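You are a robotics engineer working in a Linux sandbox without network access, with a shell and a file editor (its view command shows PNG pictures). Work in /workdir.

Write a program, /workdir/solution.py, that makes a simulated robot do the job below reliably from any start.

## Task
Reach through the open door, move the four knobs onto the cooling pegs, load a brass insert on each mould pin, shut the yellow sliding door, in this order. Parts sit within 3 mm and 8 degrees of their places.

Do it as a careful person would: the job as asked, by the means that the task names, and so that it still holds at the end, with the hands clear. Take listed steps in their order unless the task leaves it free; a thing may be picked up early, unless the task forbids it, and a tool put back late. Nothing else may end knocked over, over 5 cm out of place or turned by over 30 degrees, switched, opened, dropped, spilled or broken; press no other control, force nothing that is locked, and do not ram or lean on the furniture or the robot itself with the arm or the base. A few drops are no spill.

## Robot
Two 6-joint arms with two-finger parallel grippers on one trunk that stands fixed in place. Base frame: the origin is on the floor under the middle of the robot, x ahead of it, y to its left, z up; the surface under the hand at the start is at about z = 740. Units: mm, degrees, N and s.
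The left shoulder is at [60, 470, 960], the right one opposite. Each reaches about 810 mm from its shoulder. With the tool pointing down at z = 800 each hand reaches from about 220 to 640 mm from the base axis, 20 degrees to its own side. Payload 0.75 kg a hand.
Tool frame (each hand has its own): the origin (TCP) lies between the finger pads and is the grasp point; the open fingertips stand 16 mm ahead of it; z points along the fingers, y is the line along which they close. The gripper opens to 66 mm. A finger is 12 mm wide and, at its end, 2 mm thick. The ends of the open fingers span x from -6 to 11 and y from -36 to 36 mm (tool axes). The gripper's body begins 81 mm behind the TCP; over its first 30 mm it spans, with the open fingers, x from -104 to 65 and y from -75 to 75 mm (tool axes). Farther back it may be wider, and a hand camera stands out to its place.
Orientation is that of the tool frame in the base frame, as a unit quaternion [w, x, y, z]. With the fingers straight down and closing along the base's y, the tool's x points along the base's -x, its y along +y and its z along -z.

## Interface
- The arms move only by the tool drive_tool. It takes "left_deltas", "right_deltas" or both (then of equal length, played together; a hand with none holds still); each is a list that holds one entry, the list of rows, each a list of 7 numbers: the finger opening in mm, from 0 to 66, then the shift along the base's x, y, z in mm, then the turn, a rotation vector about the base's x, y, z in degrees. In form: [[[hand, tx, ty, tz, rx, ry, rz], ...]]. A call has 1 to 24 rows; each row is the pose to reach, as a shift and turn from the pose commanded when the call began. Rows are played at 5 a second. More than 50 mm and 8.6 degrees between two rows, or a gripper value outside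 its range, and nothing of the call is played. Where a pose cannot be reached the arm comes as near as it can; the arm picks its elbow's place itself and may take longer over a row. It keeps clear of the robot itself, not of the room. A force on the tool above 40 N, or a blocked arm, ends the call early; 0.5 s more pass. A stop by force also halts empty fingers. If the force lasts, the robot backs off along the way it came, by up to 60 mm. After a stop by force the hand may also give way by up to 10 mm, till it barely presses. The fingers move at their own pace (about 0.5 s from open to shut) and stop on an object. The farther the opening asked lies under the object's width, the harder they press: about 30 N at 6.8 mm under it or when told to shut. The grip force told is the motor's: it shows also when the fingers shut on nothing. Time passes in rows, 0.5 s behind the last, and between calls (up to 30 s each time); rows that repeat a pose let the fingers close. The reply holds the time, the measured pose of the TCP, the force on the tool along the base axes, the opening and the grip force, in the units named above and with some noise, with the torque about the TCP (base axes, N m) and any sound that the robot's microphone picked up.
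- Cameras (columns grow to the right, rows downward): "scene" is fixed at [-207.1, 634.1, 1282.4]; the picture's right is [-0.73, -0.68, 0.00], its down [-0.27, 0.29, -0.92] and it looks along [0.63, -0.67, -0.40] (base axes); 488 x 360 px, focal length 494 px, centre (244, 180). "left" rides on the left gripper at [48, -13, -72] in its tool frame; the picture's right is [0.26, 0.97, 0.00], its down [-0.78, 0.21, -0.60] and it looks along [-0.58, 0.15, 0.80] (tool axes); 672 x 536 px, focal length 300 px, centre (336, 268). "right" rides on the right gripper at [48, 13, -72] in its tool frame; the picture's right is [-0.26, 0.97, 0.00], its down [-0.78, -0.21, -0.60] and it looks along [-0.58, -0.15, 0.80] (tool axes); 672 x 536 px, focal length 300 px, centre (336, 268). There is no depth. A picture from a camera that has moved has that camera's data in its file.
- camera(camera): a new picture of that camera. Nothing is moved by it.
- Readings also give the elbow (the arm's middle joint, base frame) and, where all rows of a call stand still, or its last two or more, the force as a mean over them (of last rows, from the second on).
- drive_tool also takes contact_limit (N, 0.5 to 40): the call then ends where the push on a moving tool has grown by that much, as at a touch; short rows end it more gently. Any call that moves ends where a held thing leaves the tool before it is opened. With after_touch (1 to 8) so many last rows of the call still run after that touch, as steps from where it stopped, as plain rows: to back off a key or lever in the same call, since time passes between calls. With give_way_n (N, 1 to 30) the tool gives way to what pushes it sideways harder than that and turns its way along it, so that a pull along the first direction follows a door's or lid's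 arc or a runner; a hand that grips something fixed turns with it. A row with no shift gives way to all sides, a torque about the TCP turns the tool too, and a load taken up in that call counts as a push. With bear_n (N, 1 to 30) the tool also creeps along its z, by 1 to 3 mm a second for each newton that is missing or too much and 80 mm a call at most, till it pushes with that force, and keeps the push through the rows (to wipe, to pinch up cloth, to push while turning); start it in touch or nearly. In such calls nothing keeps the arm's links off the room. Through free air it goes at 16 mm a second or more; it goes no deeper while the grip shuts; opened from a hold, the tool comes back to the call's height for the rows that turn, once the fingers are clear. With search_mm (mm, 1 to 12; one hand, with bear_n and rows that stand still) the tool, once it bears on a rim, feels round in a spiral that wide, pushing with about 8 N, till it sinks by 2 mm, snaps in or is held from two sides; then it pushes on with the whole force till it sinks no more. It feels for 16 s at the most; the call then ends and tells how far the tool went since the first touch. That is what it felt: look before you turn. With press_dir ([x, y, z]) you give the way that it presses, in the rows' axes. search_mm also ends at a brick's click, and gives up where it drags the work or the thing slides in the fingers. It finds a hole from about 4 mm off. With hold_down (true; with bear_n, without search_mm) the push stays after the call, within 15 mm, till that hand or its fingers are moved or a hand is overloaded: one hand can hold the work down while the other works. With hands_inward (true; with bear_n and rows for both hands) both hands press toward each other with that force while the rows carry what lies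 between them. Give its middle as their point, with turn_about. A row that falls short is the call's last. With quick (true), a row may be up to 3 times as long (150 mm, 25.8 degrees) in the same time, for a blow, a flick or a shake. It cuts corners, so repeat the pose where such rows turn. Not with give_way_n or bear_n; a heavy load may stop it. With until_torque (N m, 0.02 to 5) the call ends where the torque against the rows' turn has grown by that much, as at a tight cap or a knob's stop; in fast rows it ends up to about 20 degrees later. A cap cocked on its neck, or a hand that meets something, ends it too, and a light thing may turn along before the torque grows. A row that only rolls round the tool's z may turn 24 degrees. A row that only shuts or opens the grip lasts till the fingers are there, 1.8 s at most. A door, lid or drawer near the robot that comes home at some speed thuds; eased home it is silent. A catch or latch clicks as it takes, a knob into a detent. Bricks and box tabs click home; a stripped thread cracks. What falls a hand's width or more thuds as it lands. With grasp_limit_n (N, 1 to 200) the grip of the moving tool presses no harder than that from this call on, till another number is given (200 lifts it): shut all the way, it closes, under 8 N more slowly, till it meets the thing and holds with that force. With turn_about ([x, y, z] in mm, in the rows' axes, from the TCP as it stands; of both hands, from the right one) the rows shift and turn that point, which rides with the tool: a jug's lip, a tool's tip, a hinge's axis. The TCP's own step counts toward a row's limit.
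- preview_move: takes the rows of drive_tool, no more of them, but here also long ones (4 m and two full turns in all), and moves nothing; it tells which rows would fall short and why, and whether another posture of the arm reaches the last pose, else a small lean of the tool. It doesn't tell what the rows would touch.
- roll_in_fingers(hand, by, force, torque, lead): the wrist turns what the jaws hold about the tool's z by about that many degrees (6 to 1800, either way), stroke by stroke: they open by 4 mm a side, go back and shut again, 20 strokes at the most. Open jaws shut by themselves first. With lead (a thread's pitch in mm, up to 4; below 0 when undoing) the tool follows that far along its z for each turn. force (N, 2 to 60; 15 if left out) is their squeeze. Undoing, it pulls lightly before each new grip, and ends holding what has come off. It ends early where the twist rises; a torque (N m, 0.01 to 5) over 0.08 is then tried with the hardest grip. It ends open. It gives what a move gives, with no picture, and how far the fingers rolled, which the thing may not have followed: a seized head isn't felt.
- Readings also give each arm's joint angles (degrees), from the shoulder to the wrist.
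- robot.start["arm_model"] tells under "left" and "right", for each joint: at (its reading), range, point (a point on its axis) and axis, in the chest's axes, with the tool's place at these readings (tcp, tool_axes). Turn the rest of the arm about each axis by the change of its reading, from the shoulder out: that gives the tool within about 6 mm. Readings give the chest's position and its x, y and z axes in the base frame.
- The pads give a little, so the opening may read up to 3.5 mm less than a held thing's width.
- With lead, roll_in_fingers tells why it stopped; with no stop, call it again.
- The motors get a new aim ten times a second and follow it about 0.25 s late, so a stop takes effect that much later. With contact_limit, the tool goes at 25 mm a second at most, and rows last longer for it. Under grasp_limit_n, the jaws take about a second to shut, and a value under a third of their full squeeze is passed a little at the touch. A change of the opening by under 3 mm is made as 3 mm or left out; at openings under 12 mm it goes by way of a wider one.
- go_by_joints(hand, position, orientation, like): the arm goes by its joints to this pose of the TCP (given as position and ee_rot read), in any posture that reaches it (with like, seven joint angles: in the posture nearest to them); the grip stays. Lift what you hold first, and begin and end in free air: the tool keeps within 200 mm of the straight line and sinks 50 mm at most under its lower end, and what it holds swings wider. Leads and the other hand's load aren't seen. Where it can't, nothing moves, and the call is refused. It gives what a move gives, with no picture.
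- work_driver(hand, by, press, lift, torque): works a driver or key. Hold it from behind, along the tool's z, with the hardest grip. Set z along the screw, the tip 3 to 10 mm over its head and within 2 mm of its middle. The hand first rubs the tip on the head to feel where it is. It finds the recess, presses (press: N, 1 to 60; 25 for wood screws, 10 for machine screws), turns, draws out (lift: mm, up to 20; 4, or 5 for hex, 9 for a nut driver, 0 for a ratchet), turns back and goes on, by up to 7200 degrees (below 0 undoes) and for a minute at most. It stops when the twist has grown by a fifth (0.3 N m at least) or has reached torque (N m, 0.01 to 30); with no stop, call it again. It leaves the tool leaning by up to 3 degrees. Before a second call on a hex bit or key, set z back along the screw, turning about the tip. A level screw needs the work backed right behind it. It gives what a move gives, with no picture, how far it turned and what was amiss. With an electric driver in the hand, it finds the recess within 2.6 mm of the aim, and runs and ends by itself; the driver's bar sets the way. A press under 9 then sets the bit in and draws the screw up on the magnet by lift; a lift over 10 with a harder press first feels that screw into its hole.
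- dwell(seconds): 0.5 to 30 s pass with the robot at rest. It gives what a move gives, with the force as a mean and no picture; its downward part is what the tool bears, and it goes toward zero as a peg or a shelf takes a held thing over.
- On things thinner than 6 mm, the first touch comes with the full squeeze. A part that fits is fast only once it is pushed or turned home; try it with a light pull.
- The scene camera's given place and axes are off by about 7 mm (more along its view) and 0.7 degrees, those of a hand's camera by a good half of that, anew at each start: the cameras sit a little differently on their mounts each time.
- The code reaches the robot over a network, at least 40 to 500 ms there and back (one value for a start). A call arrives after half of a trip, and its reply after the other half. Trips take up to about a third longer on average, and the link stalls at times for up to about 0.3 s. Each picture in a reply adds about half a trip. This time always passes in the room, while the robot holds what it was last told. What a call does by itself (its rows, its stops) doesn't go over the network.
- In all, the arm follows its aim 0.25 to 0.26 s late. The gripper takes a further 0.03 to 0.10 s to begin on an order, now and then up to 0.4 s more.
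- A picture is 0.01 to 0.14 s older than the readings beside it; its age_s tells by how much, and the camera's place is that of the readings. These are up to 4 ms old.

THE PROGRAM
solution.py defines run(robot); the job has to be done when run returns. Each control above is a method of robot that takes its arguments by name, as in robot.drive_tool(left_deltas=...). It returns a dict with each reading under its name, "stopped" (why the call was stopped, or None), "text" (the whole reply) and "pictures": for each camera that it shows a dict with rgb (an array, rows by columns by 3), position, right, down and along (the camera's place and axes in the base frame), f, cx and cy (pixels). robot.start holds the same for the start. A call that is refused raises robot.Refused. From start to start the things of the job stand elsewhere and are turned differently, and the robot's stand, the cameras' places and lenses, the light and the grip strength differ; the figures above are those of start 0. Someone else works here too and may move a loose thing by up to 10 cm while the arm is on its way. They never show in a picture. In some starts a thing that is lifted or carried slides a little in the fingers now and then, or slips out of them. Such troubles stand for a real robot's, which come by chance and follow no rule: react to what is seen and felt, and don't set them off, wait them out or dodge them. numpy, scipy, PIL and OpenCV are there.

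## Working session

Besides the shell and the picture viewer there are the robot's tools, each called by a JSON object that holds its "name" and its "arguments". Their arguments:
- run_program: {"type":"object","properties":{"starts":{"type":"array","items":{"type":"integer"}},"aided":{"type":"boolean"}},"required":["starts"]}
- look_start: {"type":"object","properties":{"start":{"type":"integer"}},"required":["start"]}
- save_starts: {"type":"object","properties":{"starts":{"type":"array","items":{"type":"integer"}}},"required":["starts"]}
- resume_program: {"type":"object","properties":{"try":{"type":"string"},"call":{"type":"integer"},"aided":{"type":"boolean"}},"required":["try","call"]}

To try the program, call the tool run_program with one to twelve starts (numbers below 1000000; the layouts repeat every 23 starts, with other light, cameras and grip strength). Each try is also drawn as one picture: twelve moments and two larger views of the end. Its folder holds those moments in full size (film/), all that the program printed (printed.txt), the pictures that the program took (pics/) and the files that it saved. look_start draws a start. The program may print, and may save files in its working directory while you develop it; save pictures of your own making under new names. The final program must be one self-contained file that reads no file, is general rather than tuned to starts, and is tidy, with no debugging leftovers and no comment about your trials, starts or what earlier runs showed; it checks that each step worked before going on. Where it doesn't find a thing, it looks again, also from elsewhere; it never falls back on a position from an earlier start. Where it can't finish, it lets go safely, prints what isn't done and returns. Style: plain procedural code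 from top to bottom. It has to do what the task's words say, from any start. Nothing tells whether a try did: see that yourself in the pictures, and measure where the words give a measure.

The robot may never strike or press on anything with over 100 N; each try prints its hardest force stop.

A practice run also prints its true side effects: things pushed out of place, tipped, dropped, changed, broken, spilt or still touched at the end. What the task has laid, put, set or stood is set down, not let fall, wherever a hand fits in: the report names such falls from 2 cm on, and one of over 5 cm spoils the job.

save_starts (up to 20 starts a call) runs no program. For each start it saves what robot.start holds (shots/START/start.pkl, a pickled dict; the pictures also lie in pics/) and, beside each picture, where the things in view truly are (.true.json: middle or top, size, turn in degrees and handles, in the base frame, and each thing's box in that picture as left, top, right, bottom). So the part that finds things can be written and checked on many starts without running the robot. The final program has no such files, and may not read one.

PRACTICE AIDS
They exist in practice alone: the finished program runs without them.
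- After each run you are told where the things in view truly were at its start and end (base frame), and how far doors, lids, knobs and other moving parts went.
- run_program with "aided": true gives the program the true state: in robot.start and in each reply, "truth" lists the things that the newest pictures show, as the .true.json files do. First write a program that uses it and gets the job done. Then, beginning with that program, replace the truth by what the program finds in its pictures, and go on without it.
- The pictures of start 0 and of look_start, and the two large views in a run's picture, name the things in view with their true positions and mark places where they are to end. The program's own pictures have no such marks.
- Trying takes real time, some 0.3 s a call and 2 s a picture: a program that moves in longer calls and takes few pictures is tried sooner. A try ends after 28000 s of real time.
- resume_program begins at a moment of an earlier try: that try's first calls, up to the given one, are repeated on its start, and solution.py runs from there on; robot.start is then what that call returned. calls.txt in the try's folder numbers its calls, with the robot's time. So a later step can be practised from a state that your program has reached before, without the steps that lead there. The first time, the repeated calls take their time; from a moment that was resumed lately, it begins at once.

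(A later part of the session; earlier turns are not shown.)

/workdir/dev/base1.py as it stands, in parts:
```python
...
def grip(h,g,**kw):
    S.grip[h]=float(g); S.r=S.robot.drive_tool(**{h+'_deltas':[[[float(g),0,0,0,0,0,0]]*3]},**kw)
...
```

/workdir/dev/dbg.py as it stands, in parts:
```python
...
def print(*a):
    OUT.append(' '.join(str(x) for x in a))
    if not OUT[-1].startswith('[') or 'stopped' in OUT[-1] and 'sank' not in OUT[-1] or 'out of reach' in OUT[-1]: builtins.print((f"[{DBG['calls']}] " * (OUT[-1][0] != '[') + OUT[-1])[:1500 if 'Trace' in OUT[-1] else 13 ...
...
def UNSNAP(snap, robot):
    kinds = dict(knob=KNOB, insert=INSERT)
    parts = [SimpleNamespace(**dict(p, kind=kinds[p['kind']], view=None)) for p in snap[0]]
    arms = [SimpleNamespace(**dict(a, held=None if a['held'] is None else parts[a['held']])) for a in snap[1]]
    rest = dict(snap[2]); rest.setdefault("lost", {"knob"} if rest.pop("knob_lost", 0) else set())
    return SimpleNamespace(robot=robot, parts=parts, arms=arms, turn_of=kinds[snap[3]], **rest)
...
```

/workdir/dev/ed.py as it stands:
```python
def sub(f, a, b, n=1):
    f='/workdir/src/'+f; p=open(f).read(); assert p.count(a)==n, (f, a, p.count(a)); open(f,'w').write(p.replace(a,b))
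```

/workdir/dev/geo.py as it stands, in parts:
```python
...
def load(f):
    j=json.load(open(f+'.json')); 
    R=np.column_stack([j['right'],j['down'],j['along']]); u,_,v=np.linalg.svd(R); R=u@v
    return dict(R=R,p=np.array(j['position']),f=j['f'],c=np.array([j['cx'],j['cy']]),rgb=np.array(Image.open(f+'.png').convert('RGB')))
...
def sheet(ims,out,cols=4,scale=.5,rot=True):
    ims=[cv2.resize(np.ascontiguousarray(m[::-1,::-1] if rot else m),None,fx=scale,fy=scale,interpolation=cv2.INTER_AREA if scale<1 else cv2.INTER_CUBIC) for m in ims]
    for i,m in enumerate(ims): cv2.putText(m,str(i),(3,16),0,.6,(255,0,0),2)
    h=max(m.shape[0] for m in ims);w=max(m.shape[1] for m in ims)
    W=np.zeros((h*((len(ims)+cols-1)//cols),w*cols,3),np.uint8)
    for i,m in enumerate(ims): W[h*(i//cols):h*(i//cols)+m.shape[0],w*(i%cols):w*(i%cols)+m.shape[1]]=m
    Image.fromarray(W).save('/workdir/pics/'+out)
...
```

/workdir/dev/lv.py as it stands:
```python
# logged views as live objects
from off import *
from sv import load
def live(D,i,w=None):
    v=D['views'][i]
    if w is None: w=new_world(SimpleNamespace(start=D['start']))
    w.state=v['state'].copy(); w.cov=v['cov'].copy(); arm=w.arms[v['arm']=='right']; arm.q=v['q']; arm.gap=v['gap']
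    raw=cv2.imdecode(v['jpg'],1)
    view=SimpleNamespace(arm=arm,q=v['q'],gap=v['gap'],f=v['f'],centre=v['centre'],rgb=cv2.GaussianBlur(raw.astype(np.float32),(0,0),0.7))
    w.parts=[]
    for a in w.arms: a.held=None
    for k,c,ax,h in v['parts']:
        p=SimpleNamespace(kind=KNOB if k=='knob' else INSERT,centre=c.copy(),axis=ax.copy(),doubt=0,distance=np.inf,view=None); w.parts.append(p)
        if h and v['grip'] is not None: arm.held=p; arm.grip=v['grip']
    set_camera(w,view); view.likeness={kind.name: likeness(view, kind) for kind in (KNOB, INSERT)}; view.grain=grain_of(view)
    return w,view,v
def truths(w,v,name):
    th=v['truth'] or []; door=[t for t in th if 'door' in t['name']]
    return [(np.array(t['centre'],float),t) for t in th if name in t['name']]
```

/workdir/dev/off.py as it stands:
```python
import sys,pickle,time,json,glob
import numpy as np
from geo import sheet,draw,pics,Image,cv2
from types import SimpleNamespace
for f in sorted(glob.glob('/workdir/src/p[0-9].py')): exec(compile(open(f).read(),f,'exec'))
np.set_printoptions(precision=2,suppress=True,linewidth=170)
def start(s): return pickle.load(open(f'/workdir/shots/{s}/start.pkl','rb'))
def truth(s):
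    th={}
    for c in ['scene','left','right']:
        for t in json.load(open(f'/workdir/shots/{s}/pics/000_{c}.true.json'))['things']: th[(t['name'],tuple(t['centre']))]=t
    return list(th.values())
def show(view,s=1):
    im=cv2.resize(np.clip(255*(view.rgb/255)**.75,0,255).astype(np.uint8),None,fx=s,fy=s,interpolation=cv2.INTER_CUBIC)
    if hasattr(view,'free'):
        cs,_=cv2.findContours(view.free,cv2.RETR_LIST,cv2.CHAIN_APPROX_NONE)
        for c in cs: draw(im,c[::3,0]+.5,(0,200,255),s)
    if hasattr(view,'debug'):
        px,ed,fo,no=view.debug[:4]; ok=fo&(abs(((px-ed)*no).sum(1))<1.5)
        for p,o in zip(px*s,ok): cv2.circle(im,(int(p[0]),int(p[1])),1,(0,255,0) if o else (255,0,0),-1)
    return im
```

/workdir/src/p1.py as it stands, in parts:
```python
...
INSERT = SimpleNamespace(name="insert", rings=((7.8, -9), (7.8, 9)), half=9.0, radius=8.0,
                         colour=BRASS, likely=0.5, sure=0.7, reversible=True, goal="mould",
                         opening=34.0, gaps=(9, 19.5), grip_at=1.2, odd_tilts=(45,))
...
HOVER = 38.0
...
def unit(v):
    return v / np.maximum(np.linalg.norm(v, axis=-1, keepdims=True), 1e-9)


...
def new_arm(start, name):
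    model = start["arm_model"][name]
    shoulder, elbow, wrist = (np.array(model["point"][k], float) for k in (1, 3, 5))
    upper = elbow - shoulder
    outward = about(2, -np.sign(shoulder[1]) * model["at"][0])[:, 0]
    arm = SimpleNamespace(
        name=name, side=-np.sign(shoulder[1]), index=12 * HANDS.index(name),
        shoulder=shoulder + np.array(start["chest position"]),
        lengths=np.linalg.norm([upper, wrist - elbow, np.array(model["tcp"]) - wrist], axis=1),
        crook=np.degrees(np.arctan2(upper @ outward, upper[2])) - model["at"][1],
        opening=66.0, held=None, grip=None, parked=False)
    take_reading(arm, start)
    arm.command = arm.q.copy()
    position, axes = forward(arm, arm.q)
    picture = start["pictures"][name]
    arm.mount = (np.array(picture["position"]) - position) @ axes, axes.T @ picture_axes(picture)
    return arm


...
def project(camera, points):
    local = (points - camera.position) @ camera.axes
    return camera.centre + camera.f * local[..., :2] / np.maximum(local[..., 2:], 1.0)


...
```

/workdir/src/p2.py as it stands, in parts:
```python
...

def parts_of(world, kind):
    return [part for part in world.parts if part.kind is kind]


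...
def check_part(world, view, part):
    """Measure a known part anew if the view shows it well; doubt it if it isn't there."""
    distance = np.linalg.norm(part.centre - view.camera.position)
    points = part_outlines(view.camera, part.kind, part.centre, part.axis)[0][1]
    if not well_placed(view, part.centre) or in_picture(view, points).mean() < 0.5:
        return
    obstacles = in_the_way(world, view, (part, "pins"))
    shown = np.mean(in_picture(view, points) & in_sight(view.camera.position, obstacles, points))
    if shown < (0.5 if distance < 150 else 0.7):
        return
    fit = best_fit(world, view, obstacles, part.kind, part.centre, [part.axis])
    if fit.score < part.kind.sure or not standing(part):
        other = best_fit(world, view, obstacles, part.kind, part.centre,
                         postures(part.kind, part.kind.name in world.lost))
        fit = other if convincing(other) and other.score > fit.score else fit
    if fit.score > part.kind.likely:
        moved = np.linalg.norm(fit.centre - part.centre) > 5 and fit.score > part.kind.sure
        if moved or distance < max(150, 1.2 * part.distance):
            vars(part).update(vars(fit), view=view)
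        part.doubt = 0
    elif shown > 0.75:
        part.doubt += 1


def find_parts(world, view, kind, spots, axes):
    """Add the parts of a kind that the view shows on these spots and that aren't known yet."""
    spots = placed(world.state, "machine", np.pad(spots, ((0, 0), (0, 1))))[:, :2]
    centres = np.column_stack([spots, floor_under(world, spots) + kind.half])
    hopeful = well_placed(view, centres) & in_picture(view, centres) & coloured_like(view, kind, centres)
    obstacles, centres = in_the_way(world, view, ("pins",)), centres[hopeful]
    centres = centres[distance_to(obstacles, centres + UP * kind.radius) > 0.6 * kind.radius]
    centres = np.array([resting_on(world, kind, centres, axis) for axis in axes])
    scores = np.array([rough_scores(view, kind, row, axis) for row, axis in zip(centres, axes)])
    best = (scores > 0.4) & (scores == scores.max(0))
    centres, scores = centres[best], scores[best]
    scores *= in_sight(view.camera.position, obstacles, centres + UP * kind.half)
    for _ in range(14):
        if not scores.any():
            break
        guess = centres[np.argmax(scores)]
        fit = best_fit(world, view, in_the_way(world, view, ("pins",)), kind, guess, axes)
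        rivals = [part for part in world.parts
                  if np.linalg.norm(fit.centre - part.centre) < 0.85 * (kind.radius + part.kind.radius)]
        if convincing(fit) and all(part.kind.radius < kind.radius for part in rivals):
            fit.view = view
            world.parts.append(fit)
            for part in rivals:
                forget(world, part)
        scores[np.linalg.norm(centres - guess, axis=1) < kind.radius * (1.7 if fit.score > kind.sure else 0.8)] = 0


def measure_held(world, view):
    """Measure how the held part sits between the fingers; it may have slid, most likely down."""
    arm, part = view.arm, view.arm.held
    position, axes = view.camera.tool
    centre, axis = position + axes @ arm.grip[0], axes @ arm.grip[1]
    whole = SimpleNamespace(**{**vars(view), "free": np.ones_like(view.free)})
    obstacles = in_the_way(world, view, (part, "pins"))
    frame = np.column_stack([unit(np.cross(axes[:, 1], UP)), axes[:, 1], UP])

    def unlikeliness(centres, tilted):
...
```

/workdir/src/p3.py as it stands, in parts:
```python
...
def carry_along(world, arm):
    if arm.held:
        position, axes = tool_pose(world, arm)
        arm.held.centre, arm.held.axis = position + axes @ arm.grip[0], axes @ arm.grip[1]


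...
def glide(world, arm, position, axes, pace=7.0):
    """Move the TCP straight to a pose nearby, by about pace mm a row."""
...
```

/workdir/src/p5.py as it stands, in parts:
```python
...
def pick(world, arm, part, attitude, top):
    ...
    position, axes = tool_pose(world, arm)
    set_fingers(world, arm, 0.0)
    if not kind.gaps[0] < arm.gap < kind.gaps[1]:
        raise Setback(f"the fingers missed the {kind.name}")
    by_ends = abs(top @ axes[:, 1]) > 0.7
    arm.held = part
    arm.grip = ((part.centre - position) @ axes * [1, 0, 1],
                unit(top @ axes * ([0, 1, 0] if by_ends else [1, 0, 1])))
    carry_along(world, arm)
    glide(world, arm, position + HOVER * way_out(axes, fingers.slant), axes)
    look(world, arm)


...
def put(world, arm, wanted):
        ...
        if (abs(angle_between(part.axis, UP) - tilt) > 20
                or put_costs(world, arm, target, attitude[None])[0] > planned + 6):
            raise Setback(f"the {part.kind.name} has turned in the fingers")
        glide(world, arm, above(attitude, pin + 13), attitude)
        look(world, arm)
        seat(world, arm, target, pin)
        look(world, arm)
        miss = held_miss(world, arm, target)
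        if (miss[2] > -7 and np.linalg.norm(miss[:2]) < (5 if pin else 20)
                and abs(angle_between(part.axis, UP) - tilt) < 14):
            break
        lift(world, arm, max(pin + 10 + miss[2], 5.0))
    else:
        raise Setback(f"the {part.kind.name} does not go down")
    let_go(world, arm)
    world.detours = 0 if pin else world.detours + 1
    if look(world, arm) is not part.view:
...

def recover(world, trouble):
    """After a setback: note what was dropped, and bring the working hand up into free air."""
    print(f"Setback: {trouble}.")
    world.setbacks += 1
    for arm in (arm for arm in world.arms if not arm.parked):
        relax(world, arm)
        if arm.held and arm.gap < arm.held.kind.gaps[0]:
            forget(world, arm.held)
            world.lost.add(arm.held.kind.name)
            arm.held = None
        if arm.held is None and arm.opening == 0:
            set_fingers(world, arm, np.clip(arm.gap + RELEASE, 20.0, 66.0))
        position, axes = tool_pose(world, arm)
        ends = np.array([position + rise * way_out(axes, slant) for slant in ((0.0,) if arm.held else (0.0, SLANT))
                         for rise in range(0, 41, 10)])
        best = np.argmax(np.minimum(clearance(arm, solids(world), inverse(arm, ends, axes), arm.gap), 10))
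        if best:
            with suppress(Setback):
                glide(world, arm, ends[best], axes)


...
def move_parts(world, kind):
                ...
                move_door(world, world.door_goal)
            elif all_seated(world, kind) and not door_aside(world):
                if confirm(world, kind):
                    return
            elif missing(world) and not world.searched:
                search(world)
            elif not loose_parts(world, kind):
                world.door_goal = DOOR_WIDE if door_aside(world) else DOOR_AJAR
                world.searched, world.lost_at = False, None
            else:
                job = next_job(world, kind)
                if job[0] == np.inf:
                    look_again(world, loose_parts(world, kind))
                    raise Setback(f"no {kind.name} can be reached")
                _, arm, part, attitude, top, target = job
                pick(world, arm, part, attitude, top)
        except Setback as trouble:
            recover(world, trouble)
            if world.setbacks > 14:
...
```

View /workdir/pics/sv.png

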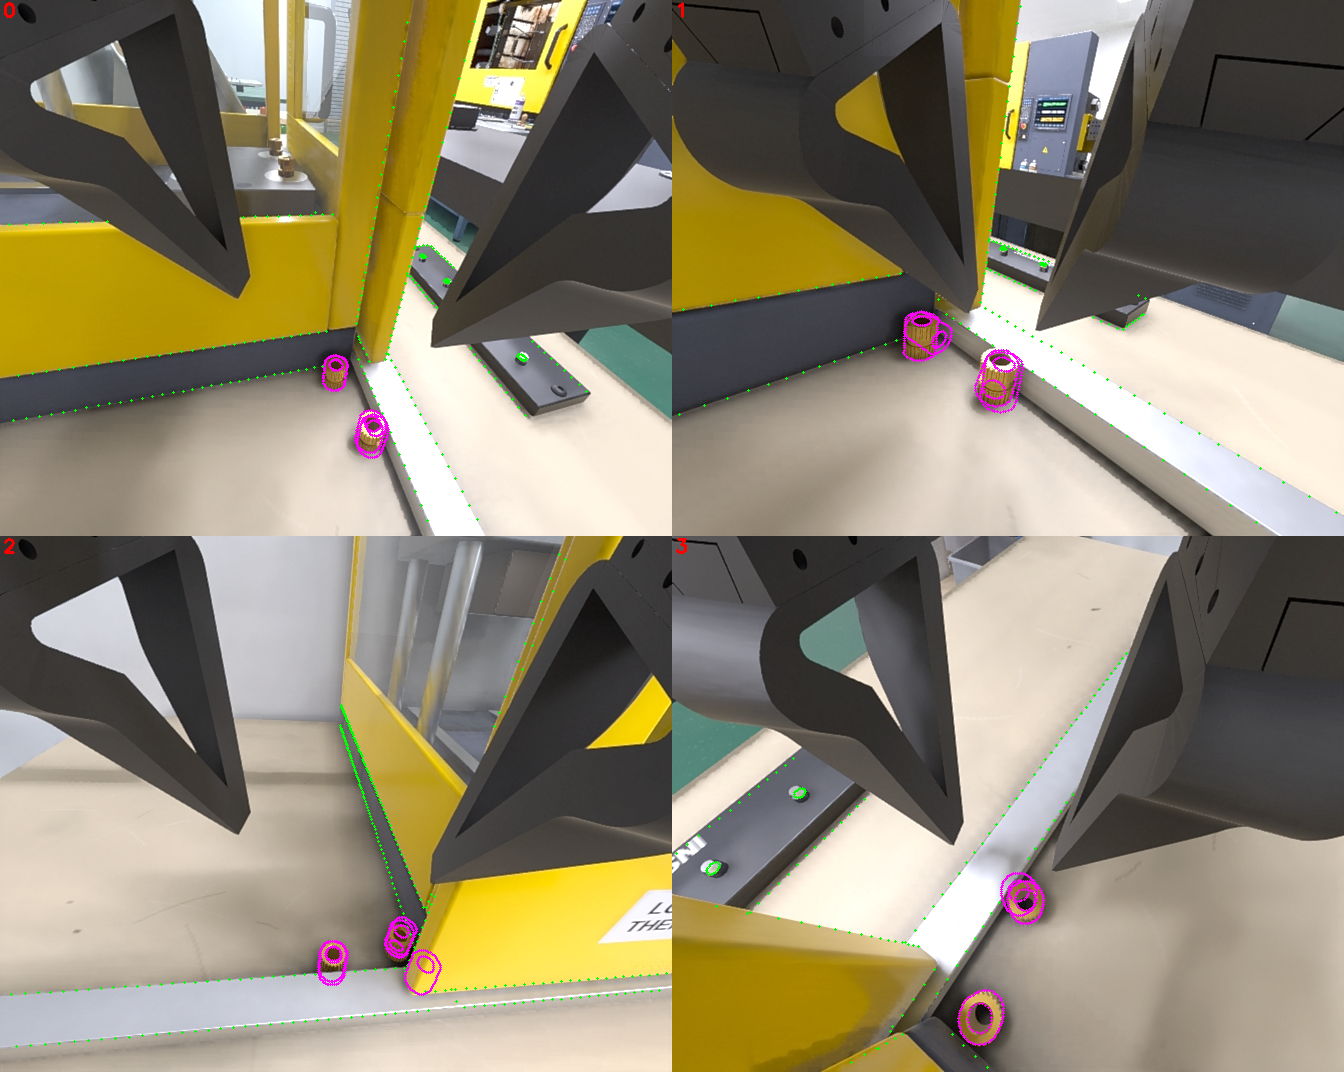

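```bash
cd /workdir/dev && cat > t80.py <<'E'
import sys
from lv import *
from geo import sheet
ims=[]
for a in sys.argv[1:]:
    run,i=a.rsplit('/',1); D=load(run); w,view,v=live(D,int(i))
    raw=cv2.imdecode(v['jpg'],1)
    P=[p for p in w.parts if p.kind is INSERT]
    p=view.arm.held or min(P,key=lambda p: np.linalg.norm(p.centre-view.camera.position))
    x,y=project(view.camera,p.centre).astype(int); r=60
    im=cv2.copyMakeBorder(raw,r,r,r,r,cv2.BORDER_CONSTANT)[y:y+2*r,x:x+2*r]
    ims.append(cv2.resize(im,None,fx=3.5,fy=3.5,interpolation=cv2.INTER_CUBIC))
sheet(ims,'sv.png',cols=3,scale=1)
E
grep -n "held\|Setback\|put" ../runs/030_start127*/log.txt | cut -c1-200 | awk 'NR>=60 && NR<=110'
```

```text
212:[423] view 92 left 0/0 0/0 19/19 3/3 0/0 K4 I4 held [ 7.6 -0.8  2.6] 39.8 -0.3 score 0.87 shown 1.00 ERR [ 1.3  0.1 11.5] tilt 1 179
214:[426] view 93 left 0/1 0/0 20/20 4/4 0/0 K4 I4 held [ 7.7 -0.8  2.5] 39.6 -0.5 score 0.88 shown 1.00 ERR [ 1.9 -0.  11.2] tilt 1 179
215:[429] view 94 left 0/0 0/0 19/19 2/2 0/0 K4 I4 held [ 7.8 -0.8  2.5] 39.2 -0.6 score 0.86 shown 1.00 ERR [ 1.2 -0.8 10.9] tilt 0 178
217:[434] view 95 left 0/0 0/0 21/21 2/2 0/0 K4 I4 held [ 8.  -0.9  2.3] 38.3 -0.7 score 0.91 shown 1.00 ERR [ 2.1 -0.3 12.2] tilt 1 178
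218:[437] view 96 left 0/0 0/0 21/21 4/4 0/0 K4 I4 held [ 8.  -0.9  2.4] 37.9 -0.8 score 0.82 shown 1.00 ERR [ 1.1 -1.  11.9] tilt 0 177
220:[441] view 97 left 0/0 0/0 21/21 3/3 0/0 K4 I4 held [ 7.9 -0.9  2.5] 38.0 -0.7 score 0.84 shown 1.00 ERR [ 0.8 -0.3 12. ] tilt 1 177
221:Setback: the insert does not go down.
222:[444] put ('machine', (-205, 10.0, 740.0)) 0.0 [-0.3 -0.5 -0.8]
223:[446] view 98 left 5/6 0/0 29/29 12/12 0/0 K4 I4 held [ 8.  -0.9  2.7] 36.4 -0.7 score 0.92 shown 1.00 ERR [ 1.5 -0.4 11.3] tilt 2 177
224:[448] view 99 left 0/0 0/0 19/19 10/11 0/0 K4 I4 held [ 8.  -0.8  2.7] 36.9 -0.7 score 0.90 shown 1.00 ERR [ 1.1 -0.5 11.5] tilt 1 176
226:[453] view 100 left 0/1 0/0 19/19 9/9 0/0 K4 I4 held [ 8.  -0.8  2.7] 37.1 -0.7 score 0.92 shown 1.00 ERR [ 0.9 -1.2 11.9] tilt 1 176
227:[456] view 101 left 0/0 0/0 18/18 10/10 0/0 K4 I4 held [ 7.9 -0.8  2.7] 37.3 -0.7 score 0.90 shown 1.00 ERR [ 1.2 -1.1 10.8] tilt 1 176
229:[459] view 102 left 0/0 0/0 19/19 10/10 0/0 K4 I4 held [ 7.9 -0.8  2.8] 37.6 -0.7 score 0.91 shown 1.00 ERR [ 1.2 -0.6 11.5] tilt 0 177
230:[462] view 103 left 0/1 0/0 19/19 7/7 0/0 K4 I4 held [ 7.8 -0.8  2.8] 37.6 -0.6 score 0.93 shown 1.00 ERR [ 1.  -0.2 11.5] tilt 0 177
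232:[465] view 104 left 0/0 0/0 19/19 9/10 0/0 K4 I4 held [ 7.9 -0.8  2.9] 37.1 -0.6 score 0.84 shown 1.00 ERR [ 0.4 -0.1 11.5] tilt 1 177
233:[468] view 105 left 1/1 0/0 16/17 7/7 0/0 K4 I4 held [ 7.8 -0.8  3. ] 37.3 -0.6 score 0.89 shown 1.00 ERR [ 0.5 -0.2 11.6] tilt 0 176
235:[472] view 106 left 0/0 0/0 19/19 10/10 0/0 K4 I4 held [ 7.7 -0.8  3. ] 37.5 -0.6 score 0.90 shown 1.00 ERR [ 0.8 -0.8 11.4] tilt 0 177
236:Setback: the insert does not go down.
237:[475] put ('machine', (-205, 10.0, 740.0)) 0.0 [-0.4 -0.5 -0.8]
238:[477] view 107 left 3/4 0/0 31/31 4/4 0/0 K4 I4 held [ 7.9 -0.8  3.2] 36.1 -0.7 score 0.91 shown 1.00 ERR [ 0.7 -1.5 10.9] tilt 2 177
239:[479] view 108 left 0/0 0/0 19/19 6/6 0/0 K4 I4 held [ 8.8 -1.   1.1] 36.8 -1.1 score 0.93 shown 1.00 ERR [ 0.9 -1.5 12.9] tilt 1 176
241:[484] view 109 left 0/0 0/0 20/21 5/5 0/0 K4 I4 held [ 8.9 -1.1  1.2] 35.8 -1.1 score 0.91 shown 1.00 ERR [ 0.6 -0.9 13.7] tilt 1 176
242:[487] view 110 left 0/0 0/0 20/20 5/5 0/0 K4 I4 held [ 8.8 -1.   1.4] 35.7 -1.2 score 0.89 shown 1.00 ERR [ 1.  -1.3 12.5] tilt 0 175
244:[491] view 111 left 0/0 0/0 20/20 3/3 0/0 K4 I4 held [ 8.9 -1.   1.7] 34.6 -1.4 score 0.92 shown 1.00 ERR [ 0.9 -1.6 12.4] tilt 2 176
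245:[494] view 112 left 0/0 0/0 19/19 5/5 0/0 K4 I4 held [ 9.1 -1.   1.2] 34.6 -1.5 score 0.93 shown 1.00 ERR [ 0.5 -1.4 13.1] tilt 0 175
247:[497] view 113 left 0/0 0/0 19/19 5/5 0/0 K4 I4 held [ 9.  -1.   1.3] 34.7 -1.5 score 0.94 shown 1.00 ERR [ 0.2 -1.1 12.8] tilt 0 175
248:[500] view 114 left 0/0 0/0 19/19 5/5 0/0 K4 I4 held [ 9.1 -1.   1.1] 34.8 -1.6 score 0.93 shown 1.00 ERR [ 0.6 -1.8 13.3] tilt 0 174
250:[505] view 115 left 0/0 0/0 20/20 3/3 0/0 K4 I4 held [ 9.5 -1.1  0.6] 34.4 -1.7 score 0.96 shown 1.00 ERR [ 0.1 -1.  13.8] tilt 1 175
251:Setback: the insert does not go down.
252:[508] put ('machine', (-205, 10.0, 740.0)) 0.0 [-0.2 -0.5 -0.8]
253:[510] view 116 left 11/12 0/0 25/25 25/28 0/0 K4 I4 held [ 9.3 -1.1  0.8] 34.8 -1.7 score 0.93 shown 1.00 ERR [ 0.3 -1.5 13.7] tilt 0 174
254:[512] view 117 left 0/0 0/0 18/18 24/28 0/0 K4 I4 held [ 9.1 -1.1  0.8] 35.7 -1.6 score 0.93 shown 1.00 ERR [ 0.2 -1.2 14. ] tilt 1 174
256:[517] view 118 left 0/0 0/0 19/19 19/24 0/0 K4 I4 held [ 9.  -1.   1.1] 35.8 -1.9 score 0.91 shown 1.00 ERR [ 0.6 -1.  12.8] tilt 1 175
257:[520] view 119 left 0/0 0/0 18/18 20/23 0/0 K4 I4 held [ 9.  -1.   1.2] 35.6 -1.8 score 0.93 shown 1.00 ERR [ 1.  -0.4 12.7] tilt 0 175
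259:[523] view 120 left 0/0 0/0 18/18 20/23 0/0 K4 I4 held [ 8.9 -0.9  1.2] 35.8 -1.8 score 0.96 shown 1.00 ERR [ 0.6 -1.2 12.6] tilt 0 176
260:[526] view 121 left 0/0 0/0 17/17 20/23 0/0 K4 I4 held [ 8.8 -0.9  1.2] 36.2 -1.9 score 0.95 shown 1.00 ERR [ 0.3 -1.1 12.5] tilt 0 175
262:[532] view 122 left 0/0 0/0 19/19 16/20 0/0 K4 I4 held [ 8.8 -0.9  1.4] 35.8 -2.0 score 0.95 shown 1.00 ERR [-0.  -0.5 12.4] tilt 0 175
263:[535] view 123 left 0/0 0/0 17/17 11/15 0/0 K4 I4 held [ 8.8 -0.9  1.6] 35.7 -2.0 score 0.95 shown 1.00 ERR [ 0.6 -0.9 12.4] tilt 0 175
265:[538] view 124 left 0/0 0/0 17/17 11/13 0/0 K4 I4 held [ 8.8 -0.9  1.7] 35.3 -1.9 score 0.95 shown 1.00 ERR [ 0.1 -0.8 12. ] tilt 1 175
266:Setback: the insert does not go down.
267:[541] put ('machine', (-205, 10.0, 740.0)) 0.0 [-0.4 -0.5 -0.8]
268:[543] view 125 left 3/4 0/0 29/29 4/4 0/0 K4 I4 held [ 8.7 -0.9  1.9] 34.7 -2.0 score 0.95 shown 1.00 ERR [ 0.1 -1.7 12.7] tilt 1 176
269:[545] view 126 left 0/0 0/0 19/19 5/5 0/0 K4 I4 held [ 8.8 -0.9  2. ] 34.3 -1.9 score 0.90 shown 1.00 ERR [-0.1 -2.1 12.8] tilt 1 174
271:[550] view 127 left 0/0 0/0 19/20 3/3 0/0 K4 I4 held [ 8.9 -0.8  1.9] 33.7 -2.0 score 0.94 shown 1.00 ERR [ 0.5 -1.1 12.2] tilt 1 175
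272:[553] view 128 left 0/0 0/0 19/19 5/5 0/0 K4 I4 held [ 8.9 -0.8  1.9] 33.7 -2.1 score 0.96 shown 1.00 ERR [ 0.1 -2.2 12.3] tilt 0 174
274:[556] view 129 left 0/0 0/0 18/19 4/4 0/0 K4 I4 held [ 8.8 -0.8  1.9] 34.0 -2.1 score 0.97 shown 1.00 ERR [-0.3 -1.6 12.4] tilt 0 173
275:[559] view 130 left 0/0 0/0 19/19 5/5 0/0 K4 I4 held [ 9.2 -0.9  1.2] 33.9 -2.4 score 0.96 shown 1.00 ERR [ 0.5 -1.3 13.5] tilt 0 174
277:[565] view 131 left 0/0 0/0 20/20 2/2 0/0 K4 I4 held [ 9.2 -0.9  1.2] 33.8 -2.4 score 1.00 shown 1.00 ERR [ 0.  -2.2 13. ] tilt 1 174
278:[568] view 132 left 0/0 0/0 19/19 5/5 0/0 K4 I4 held [ 9.2 -0.9  1.4] 33.6 -2.4 score 0.96 shown 1.00 ERR [-0.4 -1.4 13. ] tilt 1 173
280:[571] view 133 left 0/0 0/0 20/20 3/3 0/0 K4 I4 held [ 9.3 -0.9  1. ] 33.9 -2.5 score 1.00 shown 1.00 ERR [-0.3 -1.4 13.4] tilt 0 174
281:Setback: the insert does not go down.
```

```bash
cd /workdir/dev && grep -n "held\|Setback\|put\|gap\|job" ../runs/030_start127*/log.txt | cut -c1-200 | awk -F: '$1>=165 && $1<=212'
```

```text
167:[338] gap 14.1
168:[340] view 73 left 127/146 2/2 0/0 74/79 16/16 K4 I4 held [ 3.4  0.5 12. ] -23.8 0.4 score 1.22 shown 1.00 ERR [-0.7 -1.3  0.3] tilt 2 1
169:[340] put ('mould', (42.2, 43.6, 835.0)) 0.0 [ 0.4 -0.1 -0.9]
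172:Setback: the insert slipped out of the fingers.
180:[366] job 14.1 left insert [358.9 162.2 747.8] [ 1.  0. -0.] ('mould', (-42.2, 43.6, 835.0)) [ 0.4  0.  -0.9]
187:[379] gap 13.8
188:[381] view 82 left 41/45 2/2 2/2 19/19 23/24 K4 I4 held [ 3.3  0.5 14. ] -66.1 0.1 score 0.70 shown 1.00 ERR [-1.7 -0.2 -0.3] tilt 90 90
189:[381] put ('mould', (-42.2, 43.6, 835.0)) 0.0 [ 0.9  0.  -0.4]
191:Setback: the insert slipped out of the fingers.
195:[390] job 20.4 left insert [365.3 124.1 747.8] [ 0.2  1.  -0. ] ('machine', (-205, 10.0, 740.0)) [ 0.3  0.7 -0.6]
202:[401] gap 14.1
203:[403] view 87 left 32/37 3/6 0/0 55/94 25/45 K4 I4 held [ 4.3  0.3 12.6] 25.0 0.0 score 0.48 shown 1.00 ERR [-0.6 -2.  -1. ] tilt 76 89
204:[403] put ('machine', (-205, 10.0, 740.0)) 0.0 [-0.3 -0.3 -0.9]
205:[406] view 88 left 10/13 0/0 27/27 3/3 0/0 K4 I4 held [3.9 0.4 9.8] 37.7 0.0 score 1.11 shown 1.00 ERR [-0.4 -1.7  3. ] tilt 13 164
206:Setback: the insert has turned in the fingers.
207:[407] put ('machine', (-205, 10.0, 740.0)) 0.0 [-0.4 -0.5 -0.8]
208:[410] view 89 left 3/4 0/0 33/33 6/6 0/0 K4 I4 held [4.2 0.3 9.5] 39.7 -0.2 score 0.32 shown 1.00 ERR [-0.2 -1.6  3.8] tilt 2 177
209:[412] view 90 left 0/0 0/0 23/23 3/3 0/0 K4 I4 held [ 6.5 -0.3  5.8] 36.8 -0.1 score 0.70 shown 1.00 ERR [ 0.6 -0.5  7.6] tilt 3 178
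211:[420] view 91 left 0/0 0/0 21/21 3/3 0/0 K4 I4 held [ 6.5 -0.5  4.7] 40.6 -0.2 score 0.70 shown 1.00 ERR [ 0.9 -0.7  8.7] tilt 1 179
212:[423] view 92 left 0/0 0/0 19/19 3/3 0/0 K4 I4 held [ 7.6 -0.8  2.6] 39.8 -0.3 score 0.87 shown 1.00 ERR [ 1.3  0.1 11.5] tilt 1 179
```

```bash
cd /workdir/dev && python3 t80.py 30:127/87 30:127/88 30:127/89 30:127/90 30:127/92 30:125/113
```

```text
(no output)
```

View /workdir/pics/sv.png

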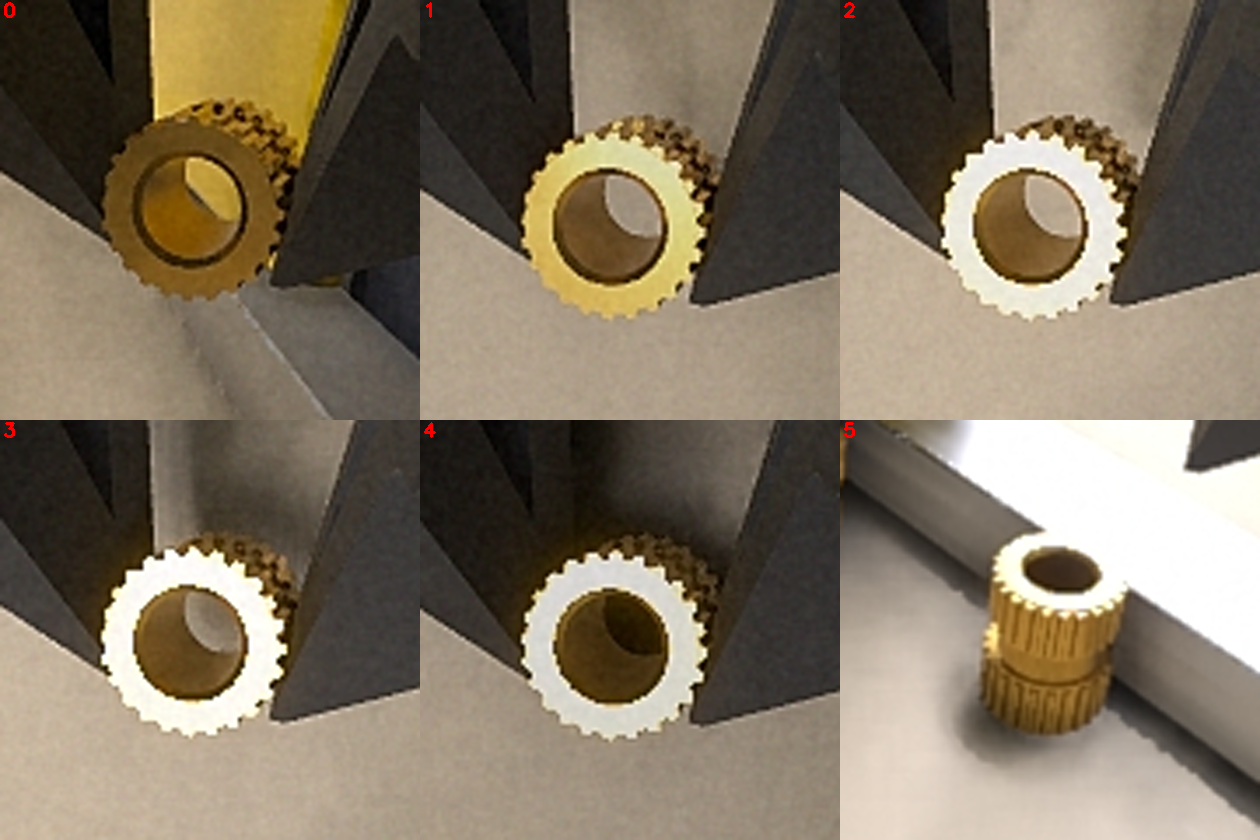

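```bash
cd /workdir/dev && grep -n "Setback\|job\|door \|search\|look again\|Giving" ../runs/030_start124*/log.txt | cut -c1-170 | sed -n 8,60p
```

```text
87:Setback: the insert slipped out of the fingers.
88:[194] search ['insert']
102:Setback: not all inserts were found.
103:[238] search ['insert']
117:Setback: not all inserts were found.
118:[279] job 1.2 left insert [338.3 -75.4 749. ] [-0. -0.  1.] ('mould', (-42.2, 43.6, 835.0)) [ 0.1 -0.3 -0.9]
129:Setback: the insert slipped out of the fingers.
130:[295] search ['insert']
144:Setback: not all inserts were found.
145:[343] job 3.5 right insert [384.2 -29.6 763. ] [-0. -0.  1.] ('mould', (42.2, -43.6, 835.0)) [ 0.4  0.  -0.9]
148:Setback: the insert lies otherwise than it seemed.
149:[348] job 5.7 right insert [ 393.9 -121.2  762.9] [-0. -0.  1.] ('mould', (-42.2, -43.6, 835.0)) [ 0.3  0.  -1. ]
166:[386] job 15.1 right insert [385.5 -31.7 761.8] [-0.9  0.5 -0. ] ('mould', (-42.2, 43.6, 835.0)) [ 0.3 -0.1 -0.9]
188:[443] look again [435.7  35.  845.3]
190:[447] job 9.5 right insert [372.3 -22.4 749.1] [-0. -0.  1.] ('mould', (42.2, -43.6, 835.0)) [ 0.3  0.  -1. ]
207:[480] door left [ 0.8 -0.3 -0.5] 362.8 392.8
213:[510] door seen True 30.6
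214:[510] search ['insert']
220:Setback: not all inserts were found.
221:[528] door left [ 0.6 -0.3 -0.8] 360.9 29.1
227:[553] door seen True 393.4
228:[553] job 9.9 left insert [508.3 -43.3 848. ] [-0.5  0.5  0.7] ('mould', (42.2, 43.6, 835.0)) [ 0.4 -0.4 -0.9]
231:Setback: the insert lies otherwise than it seemed.
232:[556] door left [ 0.9 -0.3 -0.3] 363.3 393.3
238:[583] door seen True 27.8
239:[583] door left [ 0.8 -0.3 -0.5] 362.2 27.8
245:[609] door seen True 395.3
246:[609] door left [ 0.8 -0.3 -0.5] 365.3 395.3
252:[635] door seen True 24.5
253:[635] door left [ 0.7 -0.3 -0.6] 365.5 24.5
259:[664] door seen True 396.2
260:[664] door left [ 0.7 -0.3 -0.6] 366.2 396.2
266:[692] door seen True 25.4
267:[692] door left [ 0.8 -0.3 -0.5] 364.6 25.4
273:[718] door seen True 394.2
274:[718] door left [ 0.7 -0.3 -0.6] 364.2 394.2
280:[747] door seen True 28.3
281:[747] door left [ 0.9 -0.2 -0.3] 361.7 28.3
287:[776] door seen True 393.5
288:[776] door left [ 0.8 -0.4 -0.5] 363.5 393.5
294:[803] door seen True 27.0
295:[803] door left [ 0.8 -0.3 -0.5] 363.0 27.0
301:[831] door seen True 395.4
302:[831] door left [ 0.7 -0.3 -0.6] 365.4 395.4
308:[859] door seen True 29.4
309:[859] door left [ 0.9 -0.2 -0.3] 360.6 29.4
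315:[887] door seen True 394.3
316:[887] door left [ 0.8 -0.3 -0.5] 364.3 394.3
322:[912] door seen True 26.6
323:[912] door left [ 0.9 -0.3 -0.3] 363.4 26.6
329:[940] door seen True 394.8
330:[940] door left [ 0.8 -0.3 -0.5] 364.8 394.8
336:[969] door seen True 27.2
```

```bash
cd /workdir/dev && python3 - <<'E'
from ed import sub
sub('p2.py', '''def parts_of(world, kind):''', '''def overlapping(view, fit, part):
    """Whether two parts would take up the same room. For two of a kind, the view tells little about
    their distance along the line of sight."""
    offset, sight = fit.centre - part.centre, unit(fit.centre - view.camera.position)
    offset -= (fit.kind is part.kind) * np.clip(offset @ sight, -15, 15) * sight
    return np.linalg.norm(offset) < 0.85 * (fit.kind.radius + part.kind.radius)


def parts_of(world, kind):''')
sub('p2.py', '''        rivals = [part for part in world.parts
                  if np.linalg.norm(fit.centre - part.centre) < 0.85 * (kind.radius + part.kind.radius)]
''', '''        rivals = [part for part in world.parts if overlapping(view, fit, part)]
''')
sub('p2.py', '''    """Measure a known part anew if the view shows it well; doubt it if it isn't there."""''',
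'''    """Measure a known part anew if the view shows it well; doubt it if it isn't there, or if it
    turns out to be another one that is known."""''')
sub('p2.py', '''    if fit.score > part.kind.likely:
        moved''', '''    if any(other is not part and np.linalg.norm(other.centre - fit.centre) < part.kind.radius
           for other in parts_of(world, part.kind)):
        part.doubt += 1
    elif fit.score > part.kind.likely:
        moved''')
sub('p2.py', '''    """Measure how the held part sits between the fingers; it may have slid, most likely down."""''',
'''    """Measure how the held part sits between the fingers. It may have slid, most likely down, but
    hardly toward the camera, although glare makes it look so."""''')
sub('p2.py', '''    vars(part).update(vars(fit), view=view)
    arm.grip = (fit.centre - position) @ axes, fit.axis @ axes
''', '''    sight = fit.centre - view.camera.position
    fit.centre = view.camera.position + unit(sight) * max(np.linalg.norm(sight), arm.gripped_at - 3)
    vars(part).update(vars(fit), view=view)
    arm.grip = (fit.centre - position) @ axes, fit.axis @ axes
''')
sub('p1.py', 'opening=66.0, held=None, grip=None, parked=False)', 'opening=66.0, held=None, grip=None, gripped_at=0.0, parked=False)')
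sub('p5.py', '''    carry_along(world, arm)
    glide(world, arm, position + HOVER''', '''    arm.gripped_at = np.linalg.norm(arm.grip[0] - arm.mount[0] - world.state[arm.index + 6:arm.index + 9])
    carry_along(world, arm)
    glide(world, arm, position + HOVER''')
sub('p5.py', '''        if (miss[2] > -7 and np.linalg.norm(miss[:2]) < (5 if pin else 20)''', '''        if (miss[2] > (-7 if pin else -12) and np.linalg.norm(miss[:2]) < (5 if pin else 20)''')
sub('p5.py', '''                world.searched, world.lost_at = False, None
''', '''                world.searched, world.lost_at = False, None
                world.setbacks += 1
''')
sub('p5.py', '''            recover(world, trouble)
            if world.setbacks > 14:
                break
''', '''            recover(world, trouble)
        if world.setbacks > 15:
            break
''')
sub('../dev/dbg.py', "arms = [SimpleNamespace(**dict(a, held=", "arms = [SimpleNamespace(**dict({'gripped_at': 0.0, **a}, held=")
E
grep -n "Setback\|job\|door \|search\|look again\|Giving\|practice" ../runs/030_start123*/log.txt | cut -c1-170 | head -40; cat off.py | head -20; cat t65.py; cat t23.py
```

```text
5:[6] job 1.2 left knob [447.7  10.7 849. ] [-0. -0.  1.] ('cooling', (-193.0, -85.0, 752.0)) [ 0.3 -0.3 -0.9]
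14:Setback: the knob slipped out of the fingers.
15:[21] search ['knob']
17:[24] job 1.7 left knob [443.1  13.4 849. ] [-0. -0.  1.] ('cooling', (-193.0, -85.0, 752.0)) [ 0.3 -0.2 -0.9]
32:[59] job 1.6 right knob [425.7 -50.  849. ] [-0. -0.  1.] ('cooling', (-193.0, -225.0, 752.0)) [ 0.2  0.2 -1. ]
43:Setback: the knob slipped out of the fingers.
44:[82] search ['knob']
46:[86] job 4.4 right knob [511.6 -49.5 849.1] [-0.  0.  1.] ('cooling', (-193.0, -295.0, 752.0)) [ 0.3  0.3 -0.9]
56:practice drop in row 5 of 14
57:Setback: the knob slipped out of the fingers.
58:[102] search ['knob']
62:[109] job 3.9 right knob [452.9 -45.1 849. ] [-0. -0.  1.] ('cooling', (-193.0, -295.0, 752.0)) [ 0.2  0.3 -0.9]
77:[144] job 4.8 right knob [511.1  38.5 849.1] [-0.  0.  1.] ('cooling', (-193.0, -225.0, 752.0)) [ 0.3  0.4 -0.9]
92:[174] job 30.1 right knob [ 257.  -162.7  773.4] [ 0.6 -0.2 -0.8] None [ 0.   0.1 -1. ]
101:Setback: the knob slipped out of the fingers.
102:[188] search ['knob']
116:Setback: not all knobs were found.
117:[234] door left [ 0.7 -0.3 -0.6] 365.1 395.1
123:[259] door seen True 27.1
124:[259] search ['knob']
130:Setback: not all knobs were found.
131:[276] door left [ 0.6 -0.3 -0.8] 364.8 25.2
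137:[301] door seen True 391.8
138:[301] search ['knob']
151:Setback: not all knobs were found.
152:[347] door left [ 0.8 -0.3 -0.5] 360.8 390.8
158:[374] door seen True 27.7
159:[374] search ['knob']
165:Setback: not all knobs were found.
166:[393] door left [ 0.7 -0.3 -0.6] 361.6 28.4
172:[419] door seen True 395.2
173:[419] search ['knob']
179:[437] job 64.7 left knob [187.2  43.3 754. ] [-0. -0. -1.] None [-0.6  0.  -0.8]
182:[442] look again [187.2  43.3 754. ]
184:Setback: the knob is not where it was.
185:[448] search ['knob']
199:Setback: not all knobs were found.
200:Giving up: not all knobs are on their pins.
201:Not done: the knobs are not all on the cooling pegs; the inserts are not all on the mould pins; the door is not shut.
import sys,pickle,time,json,glob
import numpy as np
from geo import sheet,draw,pics,Image,cv2
from types import SimpleNamespace
for f in sorted(glob.glob('/workdir/src/p[0-9].py')): exec(compile(open(f).read(),f,'exec'))
np.set_printoptions(precision=2,suppress=True,linewidth=170)
def start(s): return pickle.load(open(f'/workdir/shots/{s}/start.pkl','rb'))
def truth(s):
    th={}
    for c in ['scene','left','right']:
        for t in json.load(open(f'/workdir/shots/{s}/pics/000_{c}.true.json'))['things']: th[(t['name'],tuple(t['centre']))]=t
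    return list(th.values())
def show(view,s=1):
    im=cv2.resize(np.clip(255*(view.rgb/255)**.75,0,255).astype(np.uint8),None,fx=s,fy=s,interpolation=cv2.INTER_CUBIC)
    if hasattr(view,'free'):
        cs,_=cv2.findContours(view.free,cv2.RETR_LIST,cv2.CHAIN_APPROX_NONE)
        for c in cs: draw(im,c[::3,0]+.5,(0,200,255),s)
    if hasattr(view,'debug'):
        px,ed,fo,no=view.debug[:4]; ok=fo&(abs(((px-ed)*no).sum(1))<1.5)
        for p,o in zip(px*s,ok): cv2.circle(im,(int(p[0]),int(p[1])),1,(0,255,0) if o else (255,0,0),-1)
# regression: check_part and find_parts on logged views against truth
from lv import *
import time
for run in sys.argv[1:]:
    D=load(run); t0=time.time(); bad=0; n=0; found={'knob':0,'insert':0}
    door=[t for v in D['views'] for t in (v['truth'] or []) if 'door' in t['name']]
    off=np.array(door[0]['centre'][:2])+[81,-383.4]
    for i in range(4,len(D['views']),2):
        w,view,v=live(D,i)
        if not v['truth']: continue
        sh=np.append(w.state[24:26]-off,0)
        def err(p):
            th=[t for t in v['truth'] if p.kind.name in t['name'] and 'rack' not in t['name']]
            if not th: return 999,0
            t=min(th,key=lambda t:np.linalg.norm(t['centre']+sh-p.centre)); a=angle_between(p.axis,UP); tt=t.get('tilt') or 0
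            if p.kind is INSERT: a=min(a,180-a); tt=min(tt,180-tt)
            return np.linalg.norm(t['centre']+sh-p.centre),abs(a-tt)
        for p in w.parts:
            if p is view.arm.held: continue
            check_part(w,view,p)
            if p.view is view:
                n+=1; e=err(p)
                if e[0]>7 or e[1]>15: print(run,i,'check',p.kind.name,p.centre,p.axis,'%.2f %.2f'%(p.score,p.shown),np.round(e))
        if i%4==0:
            w.parts=[p for p in w.parts if p is view.arm.held]; k=len(w.parts)
            find_parts(w, view, KNOB, grid(range(-276, 200, 5), range(-500, 600, 5)), postures(KNOB, True))
            find_parts(w, view, INSERT, grid(range(-276, 200, 3), range(-500, 600, 3)), postures(INSERT))
            for p in w.parts:
                if p is view.arm.held: continue
                e=err(p); found[p.kind.name]+=1
                if e[0]>7 or e[1]>15: print(run,i,'find',p.kind.name,p.centre,p.axis,'%.2f %.2f'%(p.score,p.shown),np.round(e))
    print(run,'checked',n,found,'%.0fs'%(time.time()-t0),flush=True)
from off import *
def true_world(s):
    w=new_world(SimpleNamespace(start=start(s))); th=truth(s)+[t for t in truth(s+23) if s+23<40] if s+23<40 else truth(s)
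    th=list({(t['name'],tuple(np.round(np.array(t['centre'])/5))):t for t in th}.values())
    d=[t for t in th if 'door' in t['name']][0]['centre']; w.state[24:26]=d[0]+81,d[1]-383.4
    for t in th:
        if 'door' in t['name'] or 'leaf' in t['name']: continue
        if any(np.linalg.norm(p.centre-t['centre'])<5 for p in w.parts): continue
        ax=UP
        if 45<t.get('tilt',0)<135: ax=about(2,t['yaw'])[:,0]
        w.parts.append(SimpleNamespace(kind=KNOB if 'knob' in t['name'] else INSERT,axis=ax,centre=np.array(t['centre'],float),t=t))
    return w
def yl(a): return round(np.degrees(np.arctan2(-a[0,1],a[1,1]))),round(np.degrees(np.arctan2(-a[2,0],-a[2,2])))
def goto(w,arm,pos,att,what):
    t=time.time(); other=other_arm(w,arm)
    other.q=inverse(other,other.shoulder+[150,60*other.side,20],hand_attitude(20*other.side,0)); other.parked=True; arm.parked=False
    g=inverse(arm,pos,att)

    try: p=find_path(w,arm,g); pp=np.vstack([arm.q,p]); s='%d/%d(%d)'%(len(p),way(pp[:-1],pp[1:]).sum(),way(arm.q,g))
    except Setback: s='NOPATH'
    arm.q=g; return '%s %s %.1fs'%(what,s,time.time()-t)
def play_out(w,kinds=(KNOB,INSERT)):
    o=np.array([*w.state[24:26],0])
    for a in w.arms: a.q=inverse(a,a.shoulder+[150,60*a.side,20],hand_attitude(20*a.side,0)); a.parked=True
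    for kind in kinds:
        w.turn_of=kind
        for i in range(12):
            if not loose_parts(w,kind): break
            t=time.time(); job=next_job(w,kind); t=time.time()-t
            if job[0]==np.inf: print('   FAIL',[p.centre-o for p in loose_parts(w,kind)]); return False
            c,arm,part,att,top,target=job; arm.gap=arm.opening=part.kind.opening
            pos=grip_point(part,top)-att@GRIP_POINT; s1=goto(w,arm,pos+HOVER*UP,att,'go'); q=arm.q.copy(); was=part.centre-o
            arm.held=part; arm.gap=2*part.kind.radius-2; arm.opening=0
            arm.grip=((part.centre-pos)@att*[1,0,1],unit(top@att*([0,1,0] if abs(top@att[:,1])>.7 else [1,0,1])))
            try: tg,att2,tilt=choose_target(w,arm,target)
            except Setback as e: print('   FAIL',e); return False
            part.axis=att2@arm.grip[1]; part.centre=placed(w.state,*tg)+UP*resting_height(part.kind,part.axis)
            s2=goto(w,arm,part.centre+(HOVER+6)*UP-att2@arm.grip[0],att2,'carry'); arm.held=None
            w.detours=0 if tg[0]!='machine' else w.detours+1
            print('  %-6s %-5s'%(part.kind.name,arm.name),was.round().astype(int),yl(att),q[3:].round().astype(int),'->',tg[0],tg[1][:2],round(tilt),yl(att2),arm.q[2:].round().astype(int),'cost %.1f %.1fs'%(c,t),s1,s2,'' if tg==target else 'CHANGED')
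    return True
if __name__=='__main__':
  for s in range(int(sys.argv[1]),int(sys.argv[2])):
    w=true_world(s); print('==',s,w.state[24:26],len(w.parts),flush=True); play_out(w)
```

```bash
cd /workdir/dev && sed -n 92,106p ../runs/030_start123*/log.txt | cut -c1-200; sed -n 175,184p ../runs/030_start123*/log.txt | cut -c1-200; python3 - <<'E'
from sv import *
D=load('30:123')
for i,v in enumerate(D['views']):
    if 174<=v['call']<=236 or 430<v['call']<450: print(i,v['call'],v['arm'],[(t['centre'],t.get('tilt')) for t in v['truth'] or [] if 'knob' in t['name'] and t['centre'][0]<270])
E
```

```text
[174] job 30.1 right knob [ 257.  -162.7  773.4] [ 0.6 -0.2 -0.8] None [ 0.   0.1 -1. ]
[174] grip 58.0 [-1.7  0.5  3.9]
[178] view 38 right 64/136 54/78 57/64 92/113 79/79 K4 I4
[178] grip 58.0 [-1.7  0.5  3.9]
[182] at grip [ 0.3 -0.6 -1.1] [-2.3 -3.   0.9]
[183] view 39 right 66/126 20/23 46/49 80/101 58/58 K4 I4
[184] at grip [-0.3 -0.5 -1.2] [-1.8 -2.2  1.6]
[185] gap 39.4
[186]    stopped in row 5 (right hand): the held thing left the tool; the commanded pose is now the measured one
Setback: the knob slipped out of the fingers.
[188] search ['knob']
[191] view 40 right 210/302 194/232 78/78 25/25 122/122 K3 I4
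[193] view 41 right 93/160 12/20 76/78 103/116 111/111 K3 I4
[196] view 42 right 30/47 0/0 58/59 0/0 0/0 K3 I4
[200] view 43 right 120/192 62/67 8/8 85/133 171/171 K3 I4
[426] view 88 left 71/74 0/0 0/0 81/81 70/82 K3 I4
[430] view 89 left 183/251 45/50 0/0 124/125 45/45 K3 I4
[432] view 90 left 218/223 126/152 49/49 2/2 0/0 K3 I4
[437] view 91 right 21/22 13/16 94/96 101/116 0/0 K4 I4
[437] job 64.7 left knob [187.2  43.3 754. ] [-0. -0. -1.] None [-0.6  0.  -0.8]
[437] grip 58.0 [0. 0. 3.]
[442] view 92 left 0/0 0/0 0/0 28/28 0/0 K4 I4
[442] look again [187.2  43.3 754. ]
[447] view 93 left 32/37 0/0 28/29 10/10 0/0 K4 I4
Setback: the knob is not where it was.
37 174 right [([263.0, -166.0, 773.0], 146)]
38 178 right [([263.0, -166.0, 773.0], 146)]
39 183 right [([263.0, -166.0, 773.0], 146)]
40 191 right [([191.0, -160.0, 760.0], 83)]
41 193 right [([191.0, -160.0, 760.0], 82)]
42 196 right [([191.0, -160.0, 760.0], 82)]
43 200 right [([191.0, -160.0, 760.0], 82)]
44 203 right [([191.0, -160.0, 760.0], 82)]
45 207 right [([191.0, -160.0, 760.0], 82)]
46 211 right [([191.0, -160.0, 760.0], 82)]
47 218 left [([191.0, -160.0, 760.0], 82)]
48 221 left [([191.0, -160.0, 760.0], 82)]
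49 224 left [([191.0, -160.0, 760.0], 82)]
50 226 left [([191.0, -160.0, 760.0], 82)]
51 230 left [([191.0, -160.0, 759.0], 81)]
52 233 left [([191.0, -160.0, 759.0], 81)]
53 236 left [([191.0, -160.0, 759.0], 81)]
90 432 left [([192.0, -161.0, 759.0], 80)]
91 437 right [([192.0, -161.0, 759.0], 80)]
92 442 left [([192.0, -161.0, 759.0], 80)]
93 447 left [([192.0, -161.0, 759.0], 80)]
```

```bash
cd /workdir/dev && python3 sv.py 30:123 38 39 40 41 50 92 -n > /dev/null
```

```text
(no output)
```

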